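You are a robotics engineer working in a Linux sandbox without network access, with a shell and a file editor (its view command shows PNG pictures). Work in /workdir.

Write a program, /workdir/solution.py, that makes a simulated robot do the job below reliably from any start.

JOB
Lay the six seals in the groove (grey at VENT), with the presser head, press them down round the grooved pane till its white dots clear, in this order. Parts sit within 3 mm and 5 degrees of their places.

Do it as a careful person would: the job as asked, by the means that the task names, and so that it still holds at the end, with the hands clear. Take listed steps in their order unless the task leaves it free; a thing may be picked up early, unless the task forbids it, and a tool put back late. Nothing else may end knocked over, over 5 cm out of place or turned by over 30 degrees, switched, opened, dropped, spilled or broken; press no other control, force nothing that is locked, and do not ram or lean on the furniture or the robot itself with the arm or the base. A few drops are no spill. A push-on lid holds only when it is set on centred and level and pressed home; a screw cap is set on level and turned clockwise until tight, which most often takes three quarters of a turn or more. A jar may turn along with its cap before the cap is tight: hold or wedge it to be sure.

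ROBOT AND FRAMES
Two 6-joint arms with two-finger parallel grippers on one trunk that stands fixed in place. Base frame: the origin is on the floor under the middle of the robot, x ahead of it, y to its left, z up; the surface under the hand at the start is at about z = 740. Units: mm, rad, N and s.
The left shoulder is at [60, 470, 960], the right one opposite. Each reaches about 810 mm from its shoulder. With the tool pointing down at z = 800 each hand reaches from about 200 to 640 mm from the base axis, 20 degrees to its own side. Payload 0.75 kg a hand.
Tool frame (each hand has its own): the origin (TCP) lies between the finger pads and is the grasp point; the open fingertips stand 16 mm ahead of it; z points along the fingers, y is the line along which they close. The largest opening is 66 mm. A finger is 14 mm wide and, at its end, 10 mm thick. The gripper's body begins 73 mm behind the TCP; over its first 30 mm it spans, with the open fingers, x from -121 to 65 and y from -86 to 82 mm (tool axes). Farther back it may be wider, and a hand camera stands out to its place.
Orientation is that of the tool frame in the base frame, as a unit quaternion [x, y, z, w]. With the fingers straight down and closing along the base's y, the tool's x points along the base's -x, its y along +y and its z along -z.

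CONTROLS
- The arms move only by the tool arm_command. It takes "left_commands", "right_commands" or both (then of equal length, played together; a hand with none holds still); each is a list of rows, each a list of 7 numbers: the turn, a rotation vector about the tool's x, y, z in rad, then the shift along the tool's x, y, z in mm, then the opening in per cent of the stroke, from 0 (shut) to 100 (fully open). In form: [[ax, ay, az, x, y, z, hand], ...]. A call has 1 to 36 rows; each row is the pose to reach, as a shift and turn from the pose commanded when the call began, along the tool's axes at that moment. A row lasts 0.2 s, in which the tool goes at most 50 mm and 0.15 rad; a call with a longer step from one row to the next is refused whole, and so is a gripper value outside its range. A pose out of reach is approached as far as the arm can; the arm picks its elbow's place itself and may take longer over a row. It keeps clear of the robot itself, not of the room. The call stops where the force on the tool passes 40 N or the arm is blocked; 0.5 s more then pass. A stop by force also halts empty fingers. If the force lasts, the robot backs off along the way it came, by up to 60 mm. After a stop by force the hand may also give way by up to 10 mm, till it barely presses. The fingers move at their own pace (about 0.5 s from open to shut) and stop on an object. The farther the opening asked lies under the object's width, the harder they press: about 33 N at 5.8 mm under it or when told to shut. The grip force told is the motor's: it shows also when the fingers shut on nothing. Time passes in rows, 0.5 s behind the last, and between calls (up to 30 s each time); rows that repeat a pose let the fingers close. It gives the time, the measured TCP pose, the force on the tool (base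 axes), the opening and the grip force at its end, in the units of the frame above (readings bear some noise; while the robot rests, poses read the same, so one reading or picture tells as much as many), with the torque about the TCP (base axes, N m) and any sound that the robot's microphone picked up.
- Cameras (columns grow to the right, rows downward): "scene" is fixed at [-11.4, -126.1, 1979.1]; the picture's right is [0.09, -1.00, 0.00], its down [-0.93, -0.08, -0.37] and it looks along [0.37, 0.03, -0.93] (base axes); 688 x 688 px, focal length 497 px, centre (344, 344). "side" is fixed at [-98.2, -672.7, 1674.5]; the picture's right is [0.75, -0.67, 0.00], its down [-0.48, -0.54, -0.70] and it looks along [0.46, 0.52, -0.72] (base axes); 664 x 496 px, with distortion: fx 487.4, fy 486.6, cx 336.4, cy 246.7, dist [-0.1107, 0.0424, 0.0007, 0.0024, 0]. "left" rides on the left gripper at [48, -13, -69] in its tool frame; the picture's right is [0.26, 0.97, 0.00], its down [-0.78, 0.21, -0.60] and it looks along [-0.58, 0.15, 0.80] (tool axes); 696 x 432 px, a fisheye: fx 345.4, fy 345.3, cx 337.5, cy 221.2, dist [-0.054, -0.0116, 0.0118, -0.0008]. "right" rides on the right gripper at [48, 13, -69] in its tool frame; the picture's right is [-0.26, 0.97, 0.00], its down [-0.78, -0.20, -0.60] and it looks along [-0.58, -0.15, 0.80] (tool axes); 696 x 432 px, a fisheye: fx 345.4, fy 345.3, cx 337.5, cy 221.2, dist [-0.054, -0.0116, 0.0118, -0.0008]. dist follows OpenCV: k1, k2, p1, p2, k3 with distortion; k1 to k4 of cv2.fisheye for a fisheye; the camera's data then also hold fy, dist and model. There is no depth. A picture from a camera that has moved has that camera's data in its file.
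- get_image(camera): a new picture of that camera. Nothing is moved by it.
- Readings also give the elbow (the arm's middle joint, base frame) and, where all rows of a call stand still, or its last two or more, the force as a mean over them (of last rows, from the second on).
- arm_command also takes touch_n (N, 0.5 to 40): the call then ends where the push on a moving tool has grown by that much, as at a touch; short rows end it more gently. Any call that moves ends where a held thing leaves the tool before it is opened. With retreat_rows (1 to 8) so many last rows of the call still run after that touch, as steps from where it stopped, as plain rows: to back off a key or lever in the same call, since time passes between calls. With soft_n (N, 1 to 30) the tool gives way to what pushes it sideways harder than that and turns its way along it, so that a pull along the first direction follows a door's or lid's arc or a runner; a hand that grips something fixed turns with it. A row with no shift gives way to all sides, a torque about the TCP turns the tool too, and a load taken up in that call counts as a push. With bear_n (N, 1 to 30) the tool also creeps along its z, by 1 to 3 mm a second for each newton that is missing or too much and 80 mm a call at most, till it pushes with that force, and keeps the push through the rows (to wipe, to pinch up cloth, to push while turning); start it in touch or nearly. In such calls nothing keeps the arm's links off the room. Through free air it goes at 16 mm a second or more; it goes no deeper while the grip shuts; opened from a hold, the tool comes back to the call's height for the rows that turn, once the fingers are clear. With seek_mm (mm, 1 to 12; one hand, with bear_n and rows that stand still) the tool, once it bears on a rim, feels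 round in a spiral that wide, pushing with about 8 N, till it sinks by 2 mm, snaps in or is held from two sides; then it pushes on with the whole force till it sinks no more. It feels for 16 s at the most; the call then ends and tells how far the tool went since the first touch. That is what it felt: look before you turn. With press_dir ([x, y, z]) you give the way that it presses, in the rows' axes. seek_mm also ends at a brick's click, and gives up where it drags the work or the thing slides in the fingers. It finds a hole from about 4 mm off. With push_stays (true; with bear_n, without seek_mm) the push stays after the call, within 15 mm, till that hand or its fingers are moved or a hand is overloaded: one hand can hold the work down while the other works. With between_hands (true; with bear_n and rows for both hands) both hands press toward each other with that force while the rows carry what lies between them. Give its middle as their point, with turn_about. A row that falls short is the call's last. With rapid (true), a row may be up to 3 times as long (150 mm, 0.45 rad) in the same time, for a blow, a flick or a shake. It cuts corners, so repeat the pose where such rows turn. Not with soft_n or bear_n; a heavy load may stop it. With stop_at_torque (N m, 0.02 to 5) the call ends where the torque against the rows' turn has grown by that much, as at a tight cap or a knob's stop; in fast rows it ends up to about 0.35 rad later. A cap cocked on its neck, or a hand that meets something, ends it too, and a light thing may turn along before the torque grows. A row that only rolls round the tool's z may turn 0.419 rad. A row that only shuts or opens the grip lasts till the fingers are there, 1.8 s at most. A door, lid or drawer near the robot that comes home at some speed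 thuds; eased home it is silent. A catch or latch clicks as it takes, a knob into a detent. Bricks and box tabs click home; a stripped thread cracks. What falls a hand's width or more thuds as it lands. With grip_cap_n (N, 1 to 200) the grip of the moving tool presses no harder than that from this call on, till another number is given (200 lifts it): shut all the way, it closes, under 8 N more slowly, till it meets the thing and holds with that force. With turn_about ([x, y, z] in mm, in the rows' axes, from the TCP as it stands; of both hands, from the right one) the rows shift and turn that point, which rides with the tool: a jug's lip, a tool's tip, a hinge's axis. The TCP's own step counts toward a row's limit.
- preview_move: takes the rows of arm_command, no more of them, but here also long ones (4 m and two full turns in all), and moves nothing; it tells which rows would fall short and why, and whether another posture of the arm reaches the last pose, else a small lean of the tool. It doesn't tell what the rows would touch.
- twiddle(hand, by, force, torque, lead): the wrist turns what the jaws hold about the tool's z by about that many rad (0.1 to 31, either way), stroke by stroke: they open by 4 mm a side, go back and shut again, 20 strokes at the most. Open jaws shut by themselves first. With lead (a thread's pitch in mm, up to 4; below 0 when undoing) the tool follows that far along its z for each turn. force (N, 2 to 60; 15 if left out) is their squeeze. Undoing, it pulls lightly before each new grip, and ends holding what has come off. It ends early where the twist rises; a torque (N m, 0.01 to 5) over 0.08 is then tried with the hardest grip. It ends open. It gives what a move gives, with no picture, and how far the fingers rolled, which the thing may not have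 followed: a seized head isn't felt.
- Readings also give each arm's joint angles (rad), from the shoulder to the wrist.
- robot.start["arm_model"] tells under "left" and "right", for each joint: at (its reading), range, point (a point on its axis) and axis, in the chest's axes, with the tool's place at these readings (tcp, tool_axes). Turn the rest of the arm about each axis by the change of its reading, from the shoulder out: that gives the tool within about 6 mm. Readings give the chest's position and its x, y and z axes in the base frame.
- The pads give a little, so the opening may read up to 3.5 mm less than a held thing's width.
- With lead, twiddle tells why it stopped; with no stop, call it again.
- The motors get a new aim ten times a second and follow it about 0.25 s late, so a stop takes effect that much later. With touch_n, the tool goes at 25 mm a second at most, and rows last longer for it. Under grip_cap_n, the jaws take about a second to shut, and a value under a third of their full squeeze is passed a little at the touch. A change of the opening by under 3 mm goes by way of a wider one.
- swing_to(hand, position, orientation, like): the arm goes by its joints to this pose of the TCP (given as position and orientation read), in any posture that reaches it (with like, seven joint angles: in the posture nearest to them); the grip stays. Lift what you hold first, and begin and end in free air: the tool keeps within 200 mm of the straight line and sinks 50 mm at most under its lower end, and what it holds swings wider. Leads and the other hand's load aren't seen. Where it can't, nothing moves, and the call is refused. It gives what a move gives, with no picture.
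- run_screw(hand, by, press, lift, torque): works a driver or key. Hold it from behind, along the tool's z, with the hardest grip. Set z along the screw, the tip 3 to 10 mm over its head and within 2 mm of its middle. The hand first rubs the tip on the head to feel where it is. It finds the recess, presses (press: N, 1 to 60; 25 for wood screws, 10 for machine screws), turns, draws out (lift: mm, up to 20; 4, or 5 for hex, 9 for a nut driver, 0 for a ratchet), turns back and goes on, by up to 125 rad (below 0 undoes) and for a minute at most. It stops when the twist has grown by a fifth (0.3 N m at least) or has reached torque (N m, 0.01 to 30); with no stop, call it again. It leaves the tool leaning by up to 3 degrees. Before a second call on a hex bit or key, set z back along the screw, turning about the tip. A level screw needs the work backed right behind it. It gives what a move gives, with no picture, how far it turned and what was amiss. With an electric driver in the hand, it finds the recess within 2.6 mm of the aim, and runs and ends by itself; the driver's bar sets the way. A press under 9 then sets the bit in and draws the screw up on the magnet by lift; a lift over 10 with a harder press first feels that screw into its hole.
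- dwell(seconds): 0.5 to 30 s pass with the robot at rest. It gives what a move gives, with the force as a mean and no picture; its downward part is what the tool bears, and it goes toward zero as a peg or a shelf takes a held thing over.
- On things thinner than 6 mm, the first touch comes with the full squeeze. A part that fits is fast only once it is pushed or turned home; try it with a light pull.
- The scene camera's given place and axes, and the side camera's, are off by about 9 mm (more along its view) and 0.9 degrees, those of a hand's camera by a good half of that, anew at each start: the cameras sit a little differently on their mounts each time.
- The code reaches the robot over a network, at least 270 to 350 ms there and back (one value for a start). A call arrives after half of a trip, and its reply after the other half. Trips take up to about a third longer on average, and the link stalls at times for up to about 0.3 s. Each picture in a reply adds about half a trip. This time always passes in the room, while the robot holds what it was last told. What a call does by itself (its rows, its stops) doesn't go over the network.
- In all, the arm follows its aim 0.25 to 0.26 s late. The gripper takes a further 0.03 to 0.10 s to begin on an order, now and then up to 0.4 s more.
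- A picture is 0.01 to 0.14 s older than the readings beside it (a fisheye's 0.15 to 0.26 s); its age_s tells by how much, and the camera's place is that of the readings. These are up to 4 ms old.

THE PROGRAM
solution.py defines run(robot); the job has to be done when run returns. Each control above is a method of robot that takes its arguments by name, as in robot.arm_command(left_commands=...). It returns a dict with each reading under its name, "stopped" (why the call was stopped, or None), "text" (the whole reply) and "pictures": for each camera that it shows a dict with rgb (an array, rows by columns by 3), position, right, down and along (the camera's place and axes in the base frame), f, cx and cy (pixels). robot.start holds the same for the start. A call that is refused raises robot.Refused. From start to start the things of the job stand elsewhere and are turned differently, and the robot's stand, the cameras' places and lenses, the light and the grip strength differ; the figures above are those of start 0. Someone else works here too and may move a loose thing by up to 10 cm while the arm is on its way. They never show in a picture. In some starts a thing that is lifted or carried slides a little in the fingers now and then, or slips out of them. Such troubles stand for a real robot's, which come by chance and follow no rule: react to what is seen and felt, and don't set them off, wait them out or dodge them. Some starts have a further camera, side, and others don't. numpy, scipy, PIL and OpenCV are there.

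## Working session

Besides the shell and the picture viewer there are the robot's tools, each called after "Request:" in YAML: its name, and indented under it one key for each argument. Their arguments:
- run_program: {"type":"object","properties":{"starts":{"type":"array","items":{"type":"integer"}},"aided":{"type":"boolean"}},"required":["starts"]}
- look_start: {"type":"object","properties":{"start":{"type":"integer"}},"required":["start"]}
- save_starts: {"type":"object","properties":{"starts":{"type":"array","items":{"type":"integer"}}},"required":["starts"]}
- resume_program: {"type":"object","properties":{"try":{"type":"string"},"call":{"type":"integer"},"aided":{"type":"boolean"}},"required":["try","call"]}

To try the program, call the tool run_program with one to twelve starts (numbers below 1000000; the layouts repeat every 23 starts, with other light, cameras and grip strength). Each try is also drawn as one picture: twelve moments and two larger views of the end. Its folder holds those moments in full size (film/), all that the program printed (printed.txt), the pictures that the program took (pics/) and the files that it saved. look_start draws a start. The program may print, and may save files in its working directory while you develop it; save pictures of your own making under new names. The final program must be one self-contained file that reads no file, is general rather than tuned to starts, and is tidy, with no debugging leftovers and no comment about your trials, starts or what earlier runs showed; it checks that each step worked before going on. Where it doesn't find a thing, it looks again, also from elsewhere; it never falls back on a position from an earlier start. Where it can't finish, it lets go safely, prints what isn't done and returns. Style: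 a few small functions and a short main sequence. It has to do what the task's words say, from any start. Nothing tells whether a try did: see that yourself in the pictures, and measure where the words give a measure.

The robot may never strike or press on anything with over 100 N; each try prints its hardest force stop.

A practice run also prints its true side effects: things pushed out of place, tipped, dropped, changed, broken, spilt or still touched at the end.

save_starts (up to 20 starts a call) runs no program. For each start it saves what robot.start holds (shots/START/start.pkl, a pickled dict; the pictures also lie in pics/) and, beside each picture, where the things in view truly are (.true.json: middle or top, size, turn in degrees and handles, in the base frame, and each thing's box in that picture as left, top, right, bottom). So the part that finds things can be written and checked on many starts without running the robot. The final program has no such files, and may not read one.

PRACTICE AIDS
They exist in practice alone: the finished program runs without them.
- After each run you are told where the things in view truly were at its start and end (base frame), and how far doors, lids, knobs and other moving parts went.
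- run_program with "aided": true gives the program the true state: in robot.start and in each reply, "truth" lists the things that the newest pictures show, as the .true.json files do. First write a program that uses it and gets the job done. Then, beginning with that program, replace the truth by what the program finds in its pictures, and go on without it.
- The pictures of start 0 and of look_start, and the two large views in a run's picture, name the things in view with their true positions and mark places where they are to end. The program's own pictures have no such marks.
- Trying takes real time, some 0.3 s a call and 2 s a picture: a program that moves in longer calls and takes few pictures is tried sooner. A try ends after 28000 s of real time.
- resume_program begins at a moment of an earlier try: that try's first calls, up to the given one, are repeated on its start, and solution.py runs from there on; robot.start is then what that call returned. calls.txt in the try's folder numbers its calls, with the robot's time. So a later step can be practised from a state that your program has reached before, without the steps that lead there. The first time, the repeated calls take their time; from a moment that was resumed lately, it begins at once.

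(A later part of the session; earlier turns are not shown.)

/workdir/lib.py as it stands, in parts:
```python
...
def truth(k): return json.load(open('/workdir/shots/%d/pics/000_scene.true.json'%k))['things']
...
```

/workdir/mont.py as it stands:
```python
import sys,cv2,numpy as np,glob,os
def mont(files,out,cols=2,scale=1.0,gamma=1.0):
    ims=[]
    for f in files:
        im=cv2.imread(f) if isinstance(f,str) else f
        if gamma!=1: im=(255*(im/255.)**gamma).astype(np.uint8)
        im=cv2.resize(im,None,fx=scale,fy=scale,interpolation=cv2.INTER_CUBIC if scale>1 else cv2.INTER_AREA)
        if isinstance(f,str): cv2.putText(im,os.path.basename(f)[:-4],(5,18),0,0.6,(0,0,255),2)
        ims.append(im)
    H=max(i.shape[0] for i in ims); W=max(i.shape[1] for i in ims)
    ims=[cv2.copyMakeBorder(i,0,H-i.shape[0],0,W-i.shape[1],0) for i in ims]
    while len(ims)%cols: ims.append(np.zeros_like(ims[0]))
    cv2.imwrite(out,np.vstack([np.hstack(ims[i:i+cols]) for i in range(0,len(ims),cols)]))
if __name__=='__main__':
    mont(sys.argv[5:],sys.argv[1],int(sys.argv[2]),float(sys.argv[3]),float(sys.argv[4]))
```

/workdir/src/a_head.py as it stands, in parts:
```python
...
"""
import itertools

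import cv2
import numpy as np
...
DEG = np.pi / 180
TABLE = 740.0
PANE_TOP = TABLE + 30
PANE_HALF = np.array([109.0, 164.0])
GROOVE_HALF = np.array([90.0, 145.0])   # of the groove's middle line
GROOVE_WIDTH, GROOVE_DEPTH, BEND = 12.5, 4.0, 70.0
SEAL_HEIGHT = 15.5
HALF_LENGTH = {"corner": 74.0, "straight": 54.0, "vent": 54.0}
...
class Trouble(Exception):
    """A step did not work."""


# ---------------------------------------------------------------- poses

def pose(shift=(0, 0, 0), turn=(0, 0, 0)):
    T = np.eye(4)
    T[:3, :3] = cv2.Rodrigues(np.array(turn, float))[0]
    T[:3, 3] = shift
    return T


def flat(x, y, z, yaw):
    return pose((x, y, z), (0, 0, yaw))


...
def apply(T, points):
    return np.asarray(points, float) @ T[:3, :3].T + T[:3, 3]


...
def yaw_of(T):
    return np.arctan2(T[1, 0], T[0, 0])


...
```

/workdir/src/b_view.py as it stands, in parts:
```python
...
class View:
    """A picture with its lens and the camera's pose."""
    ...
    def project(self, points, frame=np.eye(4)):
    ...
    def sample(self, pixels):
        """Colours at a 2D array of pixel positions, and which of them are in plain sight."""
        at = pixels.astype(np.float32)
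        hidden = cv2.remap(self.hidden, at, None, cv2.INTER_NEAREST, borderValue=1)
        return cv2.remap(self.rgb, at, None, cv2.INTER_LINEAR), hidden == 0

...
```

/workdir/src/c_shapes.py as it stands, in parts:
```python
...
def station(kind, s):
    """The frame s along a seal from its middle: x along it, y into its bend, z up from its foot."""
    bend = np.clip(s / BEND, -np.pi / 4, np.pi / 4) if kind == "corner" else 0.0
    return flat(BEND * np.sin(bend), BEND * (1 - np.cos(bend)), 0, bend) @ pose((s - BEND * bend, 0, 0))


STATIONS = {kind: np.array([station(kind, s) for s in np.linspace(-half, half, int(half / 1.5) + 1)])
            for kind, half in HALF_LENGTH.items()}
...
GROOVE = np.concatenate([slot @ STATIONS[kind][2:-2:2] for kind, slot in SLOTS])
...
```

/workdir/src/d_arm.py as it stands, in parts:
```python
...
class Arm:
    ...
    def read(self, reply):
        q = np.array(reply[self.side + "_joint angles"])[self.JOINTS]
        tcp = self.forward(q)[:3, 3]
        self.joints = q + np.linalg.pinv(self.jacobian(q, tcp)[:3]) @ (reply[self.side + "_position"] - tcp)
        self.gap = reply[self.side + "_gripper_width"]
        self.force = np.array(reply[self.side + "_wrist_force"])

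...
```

View /workdir/v/a.png

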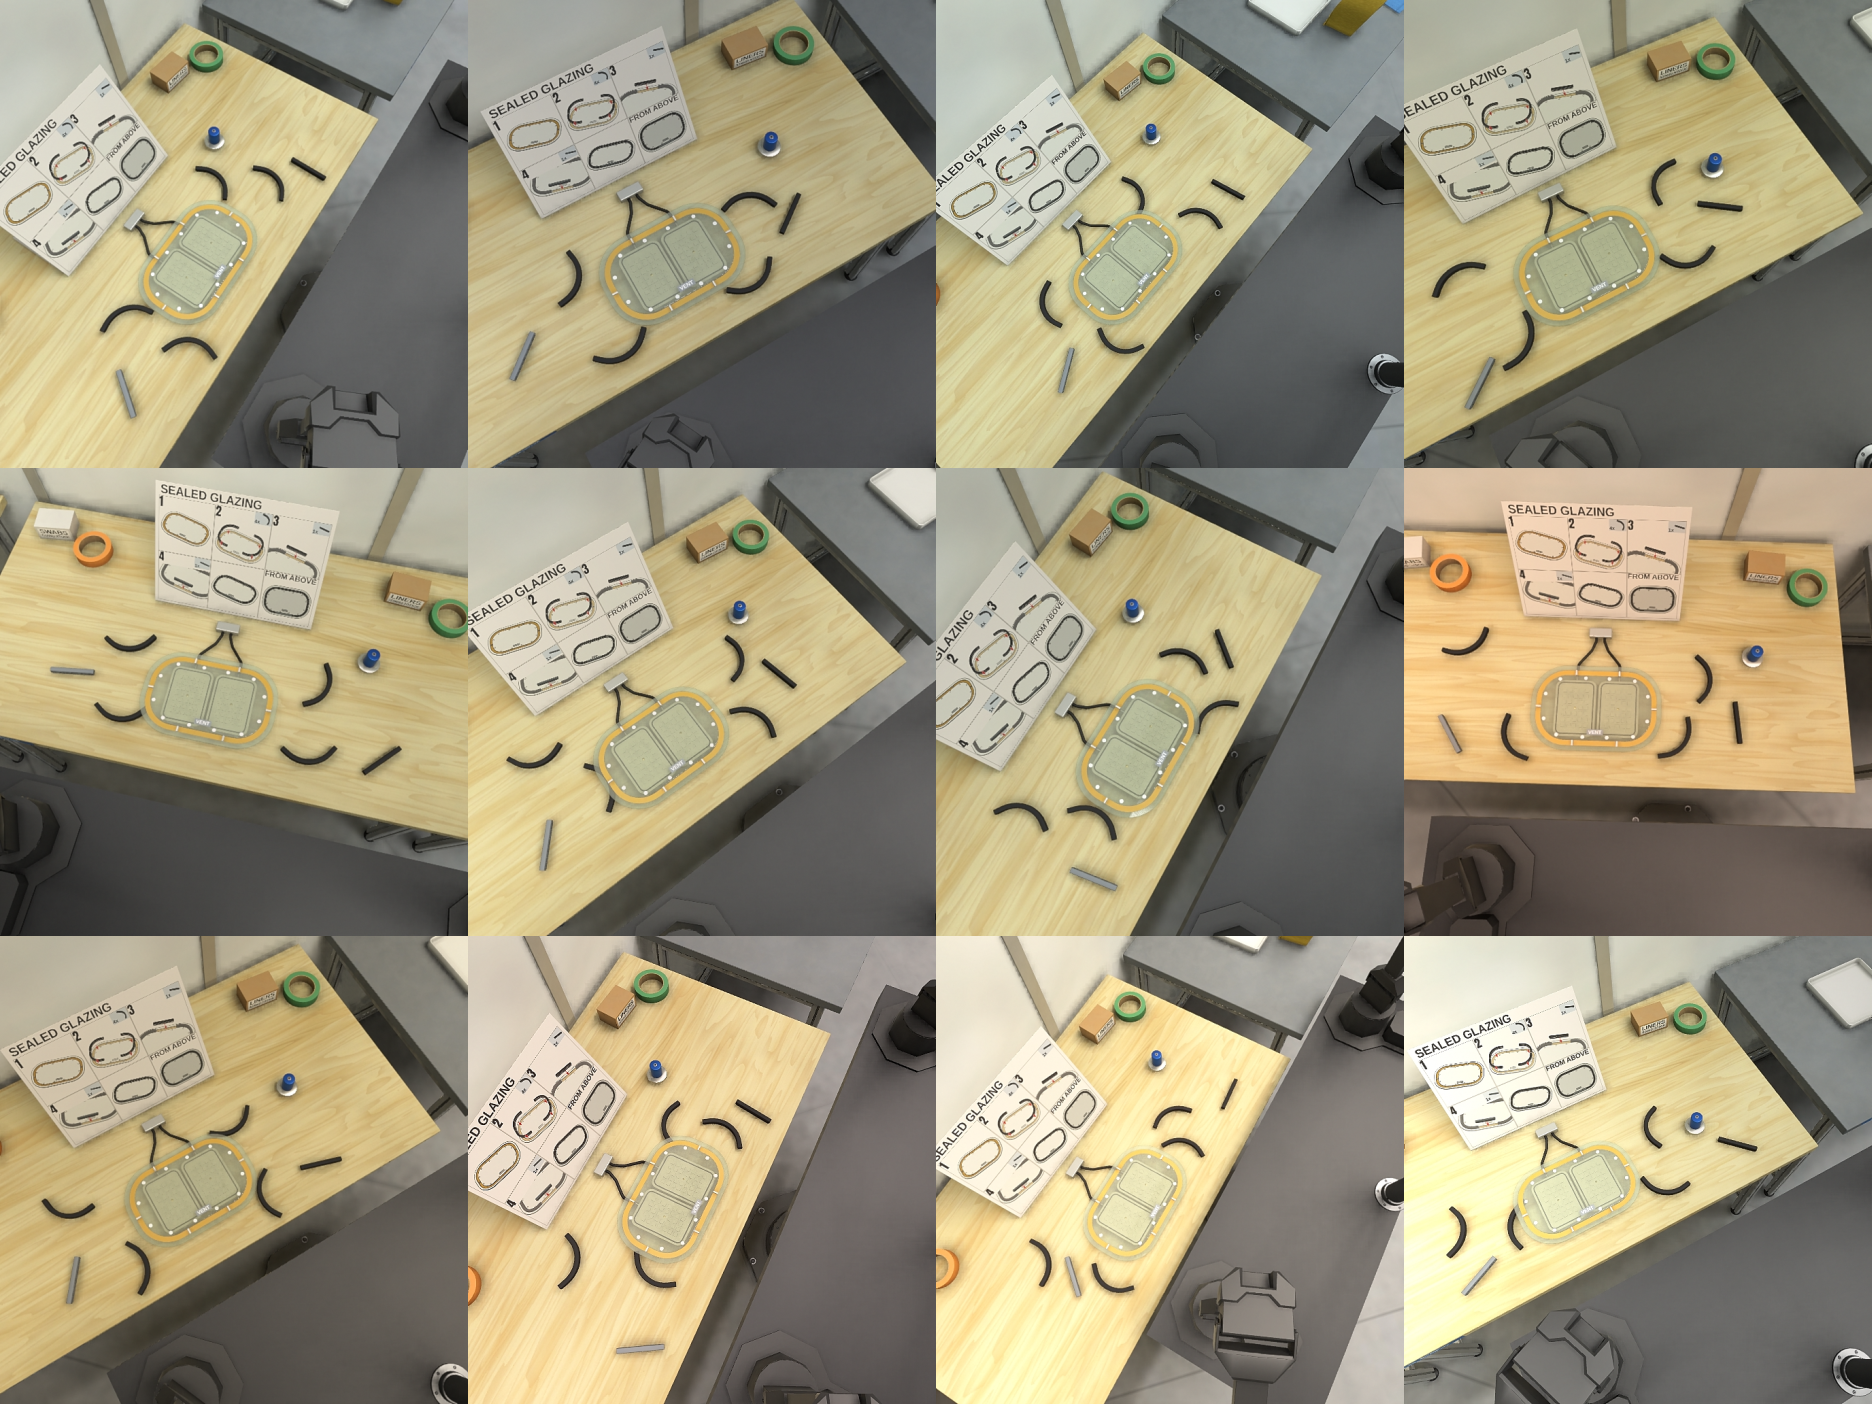

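```bash
cd /workdir; export OMP_NUM_THREADS=1 OPENBLAS_NUM_THREADS=1; 
cat > src/e_search.py <<'E'
# ---------------------------------------------------------------- searching a picture

CELL = 3.0
GRID = np.stack(np.meshgrid(np.arange(60, 960, CELL), np.arange(-900, 960, CELL), indexing="ij"), -1)


def cells(points):
    index = np.round((np.asarray(points)[..., :2] - GRID[0, 0]) / CELL).astype(int)
    return np.clip(index[..., 0], 0, GRID.shape[0] - 1), np.clip(index[..., 1], 0, GRID.shape[1] - 1)


def morph(image, operation, width):
    disc = cv2.getStructuringElement(cv2.MORPH_ELLIPSE, (int(width / CELL) | 1,) * 2)
    return cv2.morphologyEx(image.astype(np.float32), operation, disc)


def from_above(view, z):
    """The picture as a map of the level z."""
    return view.sample(view.project(np.dstack([GRID, np.full(GRID.shape[:2], z)])))


def beyond_pane(pane, points):
    """How far points lie outside the pane's edge."""
    local = np.abs((points[..., :2] - pane[:2, 3]) @ pane[:2, :2]) - (GROOVE_HALF - BEND)
    return np.linalg.norm(np.maximum(local, 0), axis=-1) - (BEND + PANE_RIM)


def middle_line(thing):
    return (thing.pose @ STATIONS[thing.kind])[:, :3, 3]


def distance_map(points):
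    free = np.ones(GRID.shape[:2], np.uint8)
    free[cells(np.reshape(points, (-1, 3)))] = 0
    return CELL * cv2.distanceTransform(free, cv2.DIST_L2, 5)


def ridges(shade, seen, full):
    """For twelve directions: how much darker a strip is than both its flanks, from 0 to 1."""
    shade, maps = np.log(shade + 10), []
    middle, around = morph(shade, cv2.MORPH_DILATE, 9), np.where(seen, shade, np.median(shade[seen]))
    for angle in np.arange(12) * np.pi / 12:
        step = np.array([-np.sin(angle), np.cos(angle)]) / CELL
        flanks = [np.maximum(*(np.roll(around, np.round(side * far * step).astype(int), (0, 1)) for far in (12, 19)))
                  for side in (1, -1)]
        maps.append(np.clip((np.minimum(*flanks) - middle) / full, 0, 1) * seen)
    return np.array(maps, np.float32)


def match(maps, frames, places, yaws):
    """Scores a line through frames, for every yaw and place, on maps by direction."""
    scores = []
    for yaw in yaws:
        turned = flat(0, 0, 0, yaw) @ frames
        direction = np.round(np.arctan2(turned[:, 1, 0], turned[:, 0, 0]) * 12 / np.pi).astype(int) % 12
        scores.append(maps[(direction, *cells(places[:, None] + turned[:, :2, 3]))].mean(1))
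    return np.array(scores)


def best_pose(scores, places, yaws, z):
    yaw, place = np.unravel_index(scores.argmax(), scores.shape)
    return flat(*places[place], z, yaws[yaw])


def spot_pane(view, guess=None):
    """Finds the groove's ring, anywhere or near a guess. Gives its pose and a score up to 1."""
    rgb, seen = from_above(view, PANE_TOP)
    maps = ridges(rgb[..., 2], seen, 0.2)
    if guess is None:
        places = GRID[50:210:3, ::3].reshape(-1, 2)
        yaws = np.arange(-90, 90, 6) * DEG
        guess = best_pose(match(maps, GROOVE[::4], places, yaws), places, yaws, PANE_TOP)
    places, yaws = GRID[np.linalg.norm(GRID - guess[:2, 3], axis=2) < 60], yaw_of(guess) + np.arange(-8, 9, 2) * DEG
    scores = match(maps, GROOVE, places, yaws)
    return best_pose(scores, places, yaws, PANE_TOP), scores.max()


def spot_seals(view, pane, allowed, laid):
    """Finds the loose seals where allowed, the clearest first. Parts under the pane count as unknown."""
    z = TABLE + 9
    rgb, seen = from_above(view, z)
    eye, red = view.camera[:3, 3], rgb[..., 0]
    if not (seen & allowed).any():
        return []
    on_pane = GRID + (eye[:2] - GRID) * (PANE_TOP - z) / (eye[2] - z)
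    edge, bright = beyond_pane(pane, GRID), np.percentile(red[seen & allowed], 60)
    seen &= distance_map([middle_line(seal) for seal in laid])[cells(on_pane)] > 17
    unknown = ~seen | ((beyond_pane(pane, on_pane) < 3) & (edge > -30))
    maps = ridges(np.minimum(red, bright), seen, 0.3) * allowed
    maps = np.where(unknown, np.maximum(2 * maps - 1, 0), 2 * maps - 1)
    places, yaws = GRID[allowed & ((maps.max(0) > 0.3) | (unknown & (np.abs(edge) < 30)))], np.arange(0, 360, 4) * DEG
    found = []
    while len(places) and len(found) < 8:
        scores = {}
        for kind in ("corner", "straight"):
            half = HALF_LENGTH[kind]
            past = np.array([station(kind, s) for s in (-half - 7, half + 7)])
            scores[kind] = (2 * half * match(maps, STATIONS[kind][1:-1:2], places, yaws)
                            - 15 * match(np.maximum(maps, 0), past, places, yaws))
        kind = max(scores, key=lambda kind: scores[kind].max())
        if scores[kind].max() < 22:
            break
        seal = Thing(kind, best_pose(scores[kind], places, yaws, TABLE))
        line = cells(middle_line(seal))
        shown = maps.max(0)[line] > 0.3
        seal.score = scores[kind].max(); seal.shade = np.median(red[line][shown]) / bright
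        if kind == "straight" and np.median(red[line][shown]) > 0.38 * bright:
            seal.kind = "vent"
        if (shown & (beyond_pane(pane, on_pane[line]) < -5)).mean() > 0.35:
            seal.pose[:3, 3] = *on_pane[cells(seal.pose[:3, 3])], PANE_TOP
        found.append(seal)
        maps[:, distance_map(np.c_[GRID[line], shown]) < 11] = -1
        places = places[np.maximum(*scores.values()).max(0) > 22]
    return found


def spot_presser(view, allowed):
    """Finds the blue knob: a list with the presser, or an empty one."""
    rgb, seen = from_above(view, TABLE + 38)
    blue = ((rgb[..., 2] > 1.25 * rgb[..., 0] + 10) & seen).astype(np.float32)
    score = (2 * cv2.GaussianBlur(blue, (0, 0), 3) - 2.5 * cv2.GaussianBlur(blue, (0, 0), 10)) * allowed
    best = np.unravel_index(score.argmax(), score.shape)
    return [Thing("presser", flat(*GRID[best], TABLE, 0))] if score[best] > 0.5 else []


def spot_table(view, pane):
    """Gives the table's area and the part of it that large, unknown things cover."""
    rgb, seen = from_above(view, TABLE)
    green = rgb[..., 1] + 1
    tones = np.dstack([1 - rgb[..., 2] / green, rgb[..., 0] / green, green])
    edge = beyond_pane(pane, GRID)
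    wood = np.median(tones[seen & (edge > 20) & (edge < 80)], axis=0)
    bare = seen & (tones[..., 0] > 0.45 * wood[0]) & (np.abs(tones[..., 1] - wood[1]) < 0.15) & (green > 0.5 * wood[2])
    _, parts = cv2.connectedComponents((morph(bare, cv2.MORPH_OPEN, 15) > 0).astype(np.uint8) | (edge < 20))
    table = np.zeros(GRID.shape[:2], np.uint8)
    cv2.fillConvexPoly(table, cv2.convexHull(cv2.findNonZero((parts == parts[cells(pane[:3, 3])]).astype(np.uint8))), 1)
    covered = morph((table > 0) & seen & ~bare & (edge > 20), cv2.MORPH_OPEN, 80)
    return table > 0, covered > 0
E
python - <<'E'
s=open('/workdir/src/a_head.py').read()
s=s.replace("PANE_HALF = np.array([109.0, 164.0])\n","")
s=s.replace("GROOVE_WIDTH, GROOVE_DEPTH, BEND = 12.5, 4.0, 70.0","GROOVE_WIDTH, GROOVE_DEPTH, BEND = 12.5, 4.0, 70.0\nPANE_RIM = 19.0                         # from that line to the pane's edge")
s=s.replace("import itertools\n","import itertools\nfrom dataclasses import dataclass\n")
s=s.replace('''    """A step did not work."""
''','''    """A step did not work."""


@dataclass(eq=False)
class Thing:
    kind: str
    pose: np.ndarray
''')
open('/workdir/src/a_head.py','w').write(s)
E
cat > t_search.py <<'E'
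from lib import *
cam=sys.argv[1]; ims=[]
for k in (1,2,3,4,5,6,7,8,9,10,11,14):
    v=View(pickle.load(open('runs/007_start%d/parked.pkl'%k,'rb'))[cam]['pictures'][cam]); tr=truth(k)
    tr=pickle.load(open('runs/007_start%d/parked.pkl'%k,'rb'))['scene']['truth']
    t0=time.time(); pane,sc=spot_pane(v); t1=time.time()
    tp=[t for t in tr if 'pane' in t['name']][0]
    off=pane[:2,3]-tp['centre'][:2]
    table,cov=spot_table(v,pane)
    allowed=(morph(table&~cov,cv2.MORPH_ERODE,20)>0)
    S=spot_seals(v,pane,allowed,[]); t2=time.time()
    P=spot_presser(v,allowed)
    pr=[t for t in tr if 'presser' in t['name']]
    o=[]
    im=np.clip(from_above(v,749)[0],0,255).astype(np.uint8); im[~table]//=2; im[cov,1]//=2
    for s in S:
        T=s.pose;kind=s.kind; im[cells(middle_line(s))]=(255,0,0)
        c=apply(T,[0,16.5 if kind=='corner' else 0,0])[:2]-off
        t=min((t for t in tr if t['name'].endswith('seal')),key=lambda t:np.linalg.norm(c-t['centre'][:2]))
        d=np.linalg.norm(c-t['centre'][:2])
        o.append('%s%s%s %d/%.2f d%d y%d'%(kind[0],'' if t['name'].startswith(kind) and d<25 else '!!(%d,%d)'%tuple(c-pane[:2,3]),'^' if T[2,3]>750 else '',s.score,s.shade,d,(yaw_of(T)/DEG-t['yaw']+90)%180-90))
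    print(k,'pane %.2f'%sc,off,round(yaw_of(pane)/DEG),(P[0].pose[:2,3]-off-pr[0]['centre'][:2]) if pr and P else None,'t %.1f %.1f'%(t1-t0,t2-t1),'\n    ',' | '.join(o))
    ims.append(im[::-1,::-1,::-1][:, :480].copy())
mont(ims,'v/a.png',3,1.3)
E
python t_search.py scene
```

```text
1 pane 0.98 [-11.  -8.] 0 [-5.  0.] t 0.9 4.0 
     c 148/0.25 d3 y-1 | c 148/0.25 d3 y-2 | c 148/0.24 d5 y-7 | c 148/0.24 d5 y-7 | s 108/0.12 d7 y2 | s!!(158,-25) 86/0.27 d189 y49 | s!!(155,44) 83/0.33 d188 y-86 | c!!(351,-535) 76/0.24 d409 y57
2 pane 0.98 [19. -2.] 2 [6. 2.] t 1.0 4.3 
     c 148/0.23 d7 y-2 | c 148/0.24 d4 y0 | c 148/0.24 d3 y-2 | c 148/0.25 d3 y-1 | s 108/0.23 d8 y-1 | v 83/0.51 d8 y1 | s!!(119,44) 82/0.28 d179 y3 | c!!(354,-529) 79/0.22 d444 y-50
3 pane 0.96 [-2. 24.] 0 [-1.  4.] t 1.1 4.3 
     c 148/0.23 d4 y-2 | c 148/0.24 d3 y-2 | c 148/0.24 d3 y0 | c 142/0.24 d2 y2 | s 106/0.12 d8 y-1 | c!!(354,-549) 85/0.23 d417 y42 | s!!(146,-57) 83/0.27 d145 y58 | s!!(140,15) 75/0.28 d182 y-2
4 pane 0.99 [-11.  14.] 0 [-5.  2.] t 0.7 3.9 
     c 148/0.25 d3 y-5 | c 148/0.21 d8 y-2 | c 148/0.25 d3 y-4 | c 148/0.24 d0 y-1 | s 108/0.23 d4 y-7 | s!!(158,-47) 84/0.26 d223 y78 | v 82/0.45 d1 y-2 | c!!(354,-550) 79/0.25 d364 y74
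5 pane 0.86 [-20.   0.] 0 [-6.  4.] t 1.1 4.5 
     c 148/0.21 d7 y-4 | c 148/0.23 d1 y1 | c 148/0.23 d3 y2 | c 136/0.24 d8 y1 | s 108/0.23 d3 y0 | v 103/0.55 d8 y-2 | c!!(345,-568) 81/0.31 d384 y-66 | v!!(518,330) 76/0.58 d397 y-16
6 pane 0.89 [4. 1.] 0 [-1.  7.] t 0.7 2.8 
     c 148/0.24 d9 y-2 | c 148/0.25 d4 y-3 | c 148/0.23 d5 y-2 | s 106/0.19 d8 y5 | c 87/0.26 d2 y1 | s!!(143,-31) 80/0.28 d239 y38 | v 77/0.58 d9 y2 | s!!(128,41) 75/0.31 d174 y-26
7 pane 0.88 [-5. 12.] 0 [-3.  3.] t 0.6 2.8 
     c 148/0.25 d0 y1 | c 148/0.24 d1 y-2 | c 148/0.24 d1 y1 | c 148/0.25 d2 y3 | s 108/0.24 d6 y-2 | s!!(152,-42) 87/0.28 d259 y26 | s!!(143,27) 79/0.30 d203 y-31 | v 78/0.70 d3 y3
8 pane 0.93 [-14.  19.] 0 [0. 4.] t 0.7 3.3 
     c 148/0.24 d0 y-2 | c 148/0.26 d5 y1 | c 148/0.22 d6 y-6 | c 148/0.25 d0 y0 | s 108/0.23 d3 y-1 | v!!(518,326) 98/0.51 d339 y-30 | v 95/0.53 d8 y-1 | s!!(158,14) 81/0.33 d287 y-59
9 pane 0.99 [ 31. -14.] 0 [-6. -3.] t 0.6 4.0 
     c 148/0.22 d1 y-7 | c 148/0.23 d5 y-5 | c 148/0.24 d5 y-1 | c 148/0.24 d3 y0 | s 108/0.24 d5 y-5 | c!!(327,-532) 82/0.24 d449 y-81 | s!!(107,-28) 79/0.26 d141 y-65 | s!!(113,47) 78/0.31 d216 y51
10 pane 0.90 [-5.  3.] 0 [1. 3.] t 1.0 3.0 
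     c 148/0.25 d5 y-1 | c 148/0.26 d3 y0 | c 142/0.27 d4 y1 | c 132/0.25 d4 y-2 | s 108/0.26 d4 y0 | s!!(152,-33) 93/0.27 d158 y-78 | s!!(143,36) 76/0.29 d212 y35 | c!!(357,-533) 74/0.25 d426 y-82
11 pane 0.92 [ 3. -7.] 0 [3. 1.] t 1.0 2.8 
     c 148/0.28 d2 y-2 | c 148/0.27 d2 y0 | c 148/0.28 d3 y0 | c 148/0.28 d4 y2 | s 108/0.29 d3 y-3 | s!!(144,-23) 90/0.31 d260 y18 | c!!(346,-530) 77/0.27 d393 y-16 | s!!(138,46) 72/0.33 d225 y10
14 pane 0.98 [-11.  -7.] 0 [-6.  0.] t 0.7 3.2 
     c 148/0.25 d5 y-3 | c 148/0.26 d3 y-2 | c 148/0.29 d7 y-2 | c 115/0.31 d4 y2 | s 108/0.17 d9 y-5 | c!!(351,-538) 90/0.25 d384 y49 | s!!(158,-29) 78/0.26 d240 y53 | s!!(152,43) 69/0.31 d202 y-6/workdir/src/e_search.py:35: RuntimeWarning: overflow encountered in multiply
  return CELL * cv2.distanceTransform(free, cv2.DIST_L2, 5)
```

View /workdir/v/a.png

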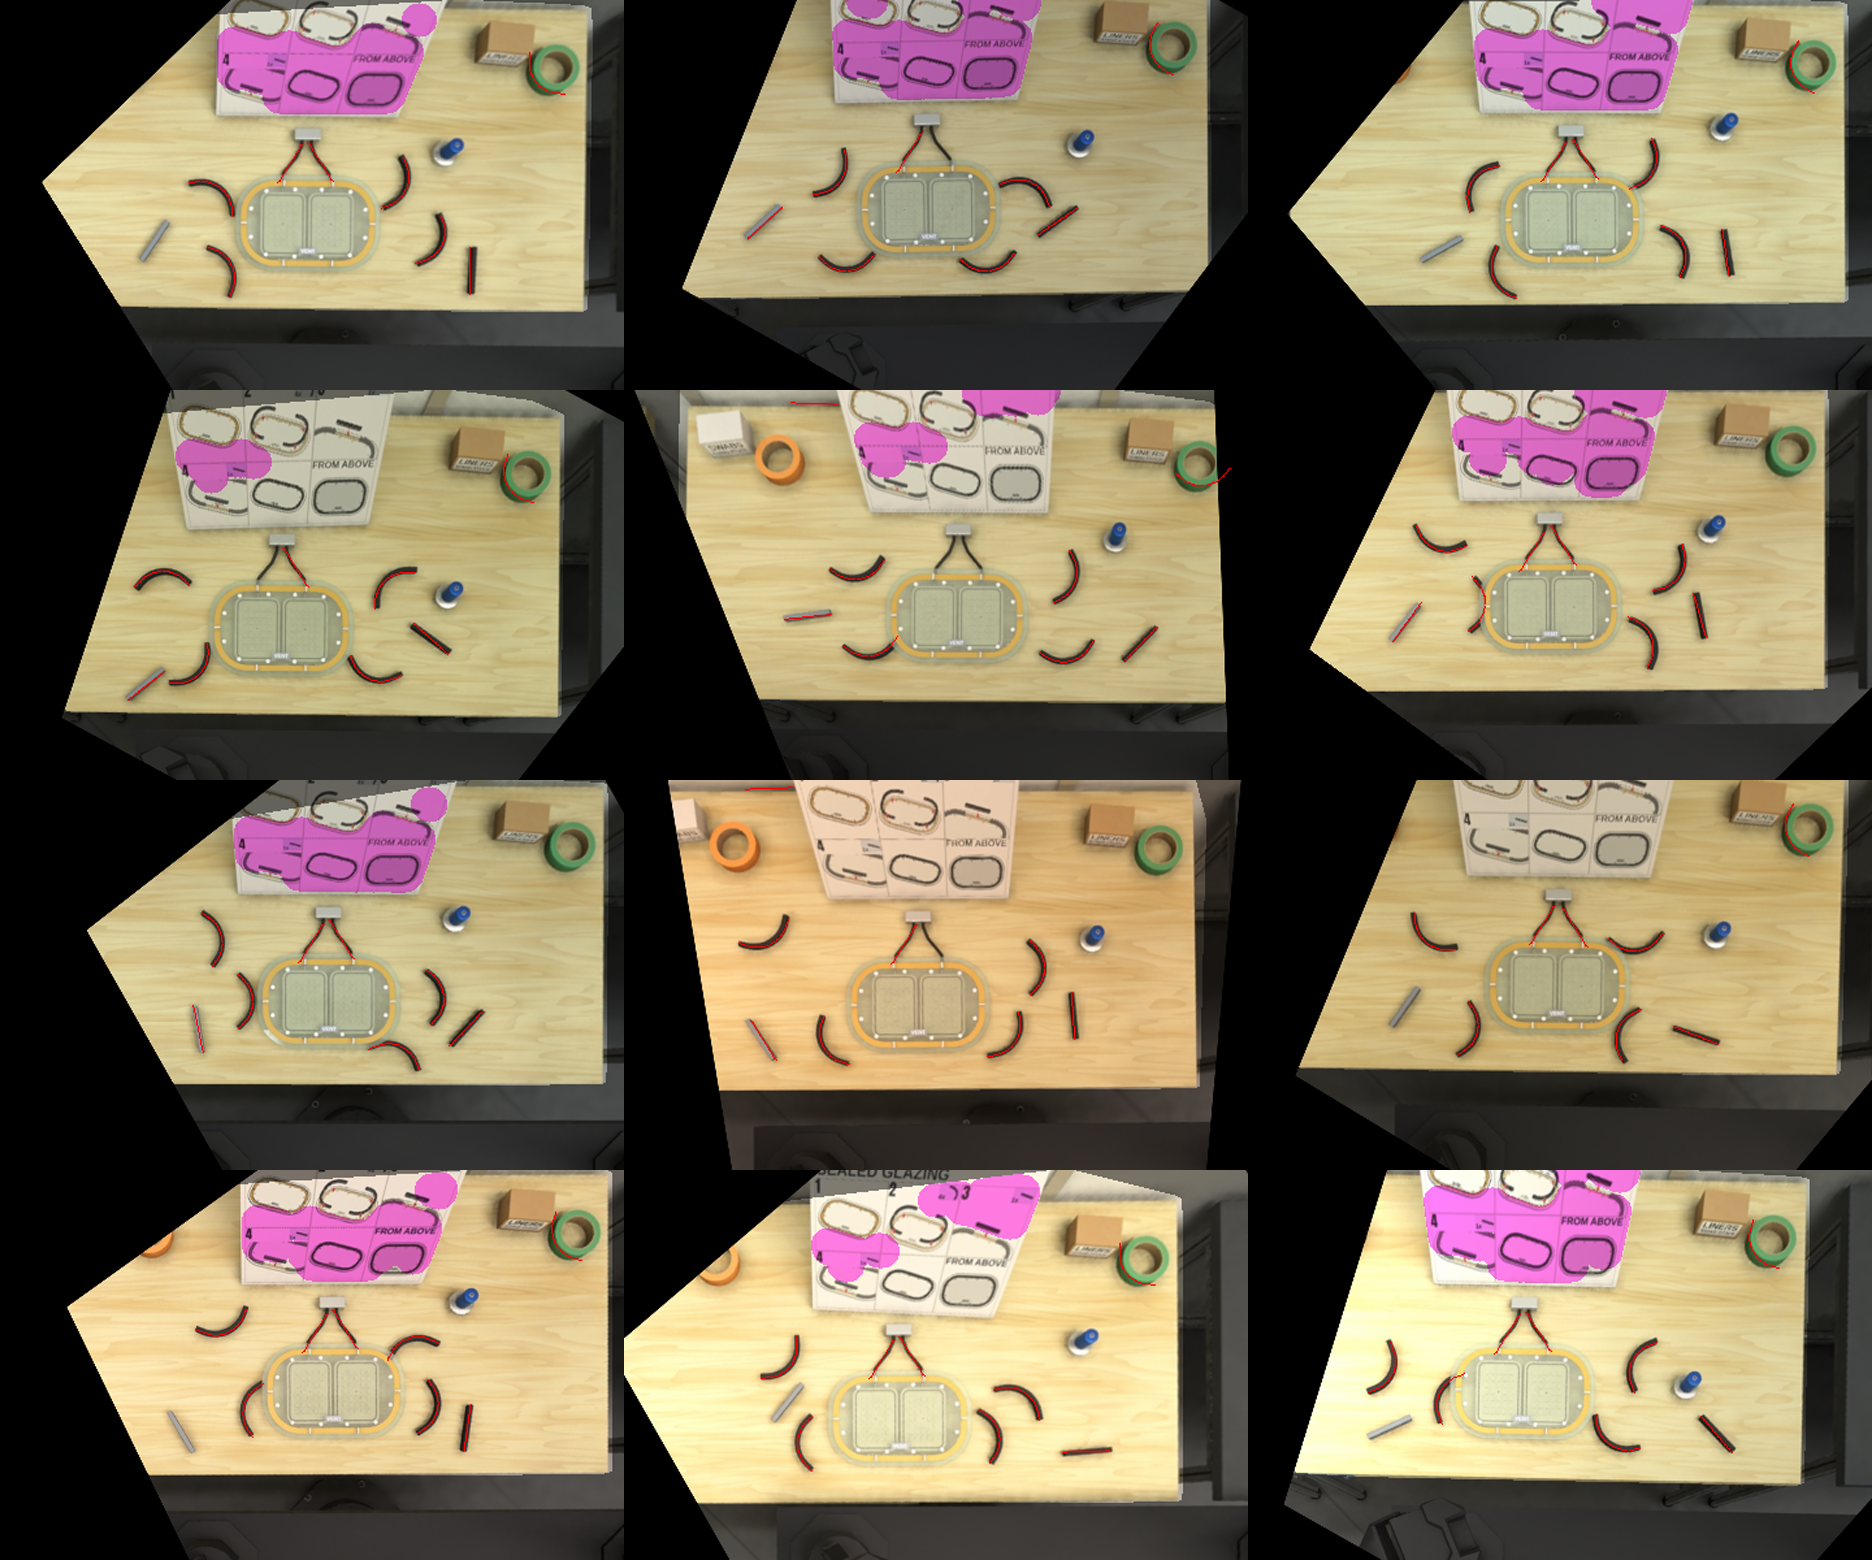

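```bash
cd /workdir; export OMP_NUM_THREADS=1 OPENBLAS_NUM_THREADS=1; 
python - <<'E'
s=open('/workdir/src/e_search.py').read()
s=s.replace("return CELL * cv2.distanceTransform(free, cv2.DIST_L2, 5)","return CELL * np.minimum(cv2.distanceTransform(free, cv2.DIST_L2, 5), 999)")
s=s.replace('''    eye, red = view.camera[:3, 3], rgb[..., 0]
''','''    eye, red, shade = view.camera[:3, 3], rgb[..., 0], np.maximum(rgb @ [0, 1, -0.6], 0)
''')
s=s.replace('''    edge, bright = beyond_pane(pane, GRID), np.percentile(red[seen & allowed], 60)
''','''    edge, bright, wood = beyond_pane(pane, GRID), *(np.percentile(c[seen & allowed], 60) for c in (red, shade))
''')
s=s.replace("maps = ridges(np.minimum(red, bright), seen, 0.3) * allowed","maps = ridges(np.minimum(shade, 0.85 * wood), seen, 0.25) * allowed")
s=s.replace('''    green = rgb[..., 1] + 1
    tones = np.dstack([1 - rgb[..., 2] / green, rgb[..., 0] / green, green])
    edge = beyond_pane(pane, GRID)
    wood = np.median(tones[seen & (edge > 20) & (edge < 80)], axis=0)
    bare = seen & (tones[..., 0] > 0.45 * wood[0]) & (np.abs(tones[..., 1] - wood[1]) < 0.15) & (green > 0.5 * wood[2])
''','''    edge = beyond_pane(pane, GRID)
    red, green, blue = np.log((rgb + 1) / np.median(rgb[seen & (edge > 20) & (edge < 80)], axis=0)).transpose(2, 0, 1)
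    glaring = (rgb[..., 1] > 245) & (rgb[..., 1] - rgb[..., 2] > 28)
    bare = seen & (glaring | ((blue - green < 0.16) & (np.abs(red - green) < 0.15) & (green > -0.7)))
''')
s=s.replace('''    covered = morph((table > 0) & seen & ~bare & (edge > 20), cv2.MORPH_OPEN, 80)
    return table > 0, covered > 0''','''    covered = morph(morph((table > 0) & ~bare & (edge > 20), cv2.MORPH_CLOSE, 15), cv2.MORPH_OPEN, 90)
    return table > 0, (covered > 0) & seen''')
s=s.replace('''def spot_seals(''','''def vent_sign(view, pane):
    """Above zero where the bluish VENT label is at the pane's -x, below zero where it is opposite."""
    patch = np.stack([*np.meshgrid(np.arange(57, 70), np.arange(-16, 17)), np.zeros((33, 13))], -1)
    (near, seen), (far, also) = (view.sample(view.project(side * patch, pane)) for side in (-1, 1))
    return np.median((near - far) @ [0, -1, 1]) * (seen & also).mean()


def spot_seals(''')
open('/workdir/src/e_search.py','w').write(s)
s=open('/workdir/t_search.py').read()
s=s.replace("    S=spot","    loc=(GRID-pane[:2,3])@pane[:2,:2]; allowed&=~((loc[...,0]>105)&(loc[...,0]<215)&(abs(loc[...,1])<72)); allowed&=np.minimum(np.linalg.norm(GRID-[60,470],axis=2),np.linalg.norm(GRID-[60,-470],axis=2))<780\n    S=spot")
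s=s.replace("'pane %.2f'%sc","'pane %.2f vent %d'%(sc,vent_sign(v,pane))")
open('/workdir/t_search.py','w').write(s)
E
python t_search.py side; cp v/a.png v/b.png; python t_search.py scene
```

```text
1 pane 0.91 vent 20 [-2. 13.] 0 [  7. -21.] t 1.1 4.1 
     c 148/0.13 d4 y-5 | c 148/0.22 d8 y-2 | c 148/0.14 d8 y-7 | c 143/0.18 d3 y-3 | s!!(185,-370) 108/0.13 d166 y-59 | v 108/0.56 d3 y-3 | s 108/0.11 d6 y-6 | c!!(-51,105) 47/0.61 d82 y10
2 pane 0.96 vent 24 [-2.  1.] 0 [-12.  23.] t 1.0 4.0 
     c 148/0.17 d2 y-2 | c 148/0.24 d2 y0 | c 148/0.24 d3 y-2 | c 148/0.24 d2 y-5 | s 108/0.20 d4 y3 | v 108/0.70 d9 y-3 | s!!(161,-385) 97/0.14 d189 y50 | c!!(-62,117) 24/0.65 d84 y-39
3 pane 0.92 vent 19 [-23.   3.] 0 [  8. -23.] t 1.0 3.6 
     c 148/0.11 d1 y-6 | c 148/0.18 d4 y-6 | c 148/0.15 d4 y-7 | c 123/0.15 d3 y-2 | s!!(254,-393) 108/0.12 d238 y-46 | v 108/0.68 d5 y-2 | s 103/0.10 d1 y-5 | c!!(369,434) 96/0.57 d342 y86
4 pane 0.88 vent 21 [-17.   8.] 0 [  7. -13.] t 1.0 4.5 
     c 148/0.16 d4 y-1 | c 148/0.17 d10 y-2 | c 148/0.15 d5 y4 | c 148/0.25 d5 y-5 | s 108/0.14 d5 y-3 | s!!(119,-425) 108/0.12 d136 y65 | v 108/0.69 d2 y-2 | c!!(356,409) 94/0.65 d263 y-25
5 pane 0.92 vent 17 [4. 3.] 0 [ 9. -8.] t 1.0 2.9 
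     c 148/0.22 d4 y-2 | c 148/0.23 d5 y1 | c 148/0.22 d2 y0 | c 148/0.21 d3 y-2 | v 108/0.54 d5 y-2 | s 108/0.23 d6 y0 | c!!(333,425) 100/0.62 d296 y-28 | s!!(200,-387) 62/0.19 d164 y-34
6 pane 0.94 vent 22 [ -2. -11.] 0 [-13.  -2.] t 0.7 3.7 
     c 148/0.23 d2 y-2 | c 148/0.18 d1 y-3 | c 148/0.19 d3 y-6 | s 108/0.23 d5 y-3 | v 96/0.42 d5 y-2 | s!!(212,-352) 89/0.14 d146 y50 | c!!(-75,-67) 79/0.62 d147 y86 | c!!(325,-545) 65/0.22 d358 y-86
7 pane 0.95 vent 19 [-5.  6.] 0 [  9. -18.] t 0.9 3.0 
     c 148/0.15 d6 y1 | c 148/0.15 d4 y-6 | c 148/0.22 d4 y-7 | c 148/0.19 d1 y3 | v 108/0.50 d1 y-1 | s 108/0.20 d3 y-2 | s!!(215,-333) 105/0.14 d210 y-78 | c!!(342,419) 82/0.58 d246 y65
8 pane 0.73 vent 16 [-11.   7.] 0 [ 12. -20.] t 0.6 2.7 
     c 148/0.17 d3 y-2 | c 148/0.16 d1 y-7 | c 148/0.22 d4 y2 | c 148/0.20 d1 y-4 | s 108/0.13 d3 y-5 | s!!(-67,362) 108/0.32 d5 y-1 | s!!(194,-460) 106/0.13 d200 y-54 | v!!(-85,26) 68/0.63 d176 y61
9 pane 0.89 vent 17 [4. 1.] 0 [  6. -15.] t 0.8 3.5 
     c 148/0.17 d5 y-7 | c 148/0.20 d3 y-5 | c 148/0.24 d4 y-8 | c 126/0.26 d8 y2 | s 108/0.21 d2 y-5 | s!!(134,-400) 108/0.14 d223 y7 | v 108/0.67 d1 y-1 | c!!(-73,105) 55/0.63 d95 y76
10 pane 0.73 vent 20 [-11.  15.] 0 [10. -9.] t 0.9 4.4 
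     c 148/0.18 d5 y-7 | c 148/0.23 d8 y3 | c 148/0.17 d4 y-4 | c 121/0.26 d7 y-2 | s!!(-82,330) 108/0.30 d7 y2 | s!!(242,-348) 108/0.15 d195 y18 | s 108/0.19 d7 y-4 | c!!(340,414) 78/0.59 d247 y-53
11 pane 0.92 vent 28 [15. -4.] 0 [ 15. -32.] t 1.1 4.0 
     c 148/0.20 d1 y-6 | c 148/0.20 d0 y0 | c 148/0.17 d8 y-8 | c 148/0.30 d2 y-2 | s!!(180,-458) 108/0.19 d230 y48 | v 108/0.61 d7 y-1 | s 100/0.30 d2 y-3 | c!!(340,456) 30/0.59 d287 y82
14 pane 0.88 vent 26 [-5. -1.] 0 [  0. -15.] t 1.2 2.9 
     c 148/0.25 d7 y-11 | c 148/0.29 d3 y1 | c 148/0.28 d1 y-2 | c 137/0.21 d4 y2 | s 108/0.24 d6 y-1 | v 108/0.73 d4 y0 | s!!(35,-398) 92/0.26 d121 y47
1 pane 0.98 vent 25 [-11.  -8.] 0 [-5.  0.] t 0.8 2.5 
     c 148/0.25 d3 y-1 | c 148/0.25 d3 y-2 | c 148/0.24 d6 y-3 | c 148/0.23 d6 y-3 | s 108/0.14 d5 y2 | v 108/0.69 d4 y1 | c!!(351,-529) 82/0.24 d404 y57 | s!!(188,-322) 30/0.22 d140 y-55
2 pane 0.98 vent 21 [19. -2.] 2 [6. 2.] t 0.7 2.0 
     c 148/0.23 d7 y-2 | c 148/0.24 d4 y0 | c 148/0.24 d3 y-2 | c 148/0.25 d3 y-1 | s 108/0.23 d8 y-1 | v 106/0.73 d3 y5 | v!!(59,-69)^ 31/0.70 d162 y26 | v!!(65,44) 23/0.69 d172 y-57
3 pane 0.96 vent 25 [-2. 24.] 0 [-1.  4.] t 0.7 2.8 
     c 148/0.23 d4 y-2 | c 148/0.24 d3 y-2 | c 148/0.24 d5 y0 | c 141/0.24 d0 y2 | v 108/0.68 d4 y-2 | s 104/0.20 d5 y-5 | c!!(345,-546) 72/0.24 d409 y66 | v!!(76,-89)^ 24/0.71 d121 y-66
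4 pane 0.99 vent 24 [-11.  14.] 0 [-5.  2.] t 0.8 2.6 
     c 148/0.24 d3 y-5 | c 148/0.20 d8 y-2 | c 148/0.24 d3 y-4 | c 148/0.24 d0 y-1 | c!!(348,-548) 122/0.25 d359 y86 | s 108/0.24 d4 y-3 | v 108/0.44 d1 y-2 | c!!(69,-115) 22/0.69 d161 y-78
5 pane 0.86 vent 24 [-20.   0.] 0 [-6.  4.] t 0.7 2.6 
     c 148/0.24 d7 y-4 | c 148/0.23 d1 y1 | c 148/0.23 d2 y-2 | c 139/0.24 d8 y1 | v 108/0.55 d8 y-2 | s 108/0.23 d3 y0 | c!!(354,-525) 100/0.26 d357 y58 | s!!(386,-591) 47/0.38 d427 y82
6 pane 0.89 vent 23 [4. 1.] 0 [-1.  7.] t 0.7 2.5 
     c 148/0.24 d6 y-2 | c 148/0.24 d4 y-3 | c 148/0.24 d4 y-2 | s 106/0.18 d8 y-3 | v 100/0.72 d3 y-2 | c 81/0.26 d2 y1 | c!!(331,-534) 37/0.24 d350 y-90
7 pane 0.88 vent 23 [-5. 12.] 0 [-3.  3.] t 0.7 2.6 
     c 148/0.25 d3 y1 | c 148/0.24 d1 y-2 | c 148/0.24 d1 y1 | c 148/0.24 d2 y-1 | s 108/0.24 d4 y-2 | v 98/0.70 d3 y-1 | c!!(348,-537) 77/0.24 d429 y34
8 pane 0.93 vent 23 [-14.  19.] 0 [0. 4.] t 0.7 2.4 
     c 148/0.24 d0 y-2 | c 148/0.26 d5 y1 | c 148/0.21 d6 y-6 | c 148/0.25 d2 y0 | s 108/0.24 d3 y-1 | v 108/0.68 d5 y-1 | c!!(344,-559) 67/0.25 d357 y66 | c!!(363,371) 26/0.74 d189 y18
9 pane 0.99 vent 22 [ 31. -14.] 0 [-6. -3.] t 0.7 2.5 
     c 148/0.23 d4 y-3 | c 148/0.23 d5 y-5 | c 148/0.24 d4 y-1 | c 148/0.24 d3 y0 | s 108/0.24 d5 y-5 | v 108/0.58 d2 y3 | c!!(299,-544) 31/0.26 d443 y-29 | v!!(42,-67)^ 22/0.70 d101 y-9
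10 pane 0.90 vent 24 [-5.  3.] 0 [1. 3.] t 0.8 3.5 
     c 148/0.25 d5 y-1 | c 148/0.26 d3 y0 | c 145/0.27 d4 y1 | c 135/0.25 d4 y-2 | v 108/0.72 d4 y-2 | s 108/0.26 d4 y0 | c!!(351,-528) 80/0.26 d418 y-70 | c!!(339,428) 32/0.70 d251 y-37
11 pane 0.92 vent 30 [ 3. -7.] 0 [3. 1.] t 0.8 3.2 
     c 148/0.28 d2 y-2 | c 148/0.27 d2 y0 | c 148/0.28 d3 y0 | c 148/0.28 d4 y2 | s 108/0.28 d3 y-3 | v 108/0.73 d1 y-1 | c!!(351,-524) 101/0.26 d393 y-32 | s!!(186,-422) 42/0.28 d201 y52
14 pane 0.98 vent 31 [-11.  -7.] 0 [-6.  0.] t 1.2 3.3 
     c 148/0.25 d5 y-3 | c 148/0.26 d3 y-2 | c 148/0.29 d7 y-2 | c 118/0.31 d4 y2 | s 108/0.17 d9 y-5 | v 91/0.73 d7 y0 | c!!(335,-553) 67/0.26 d384 y-87
```

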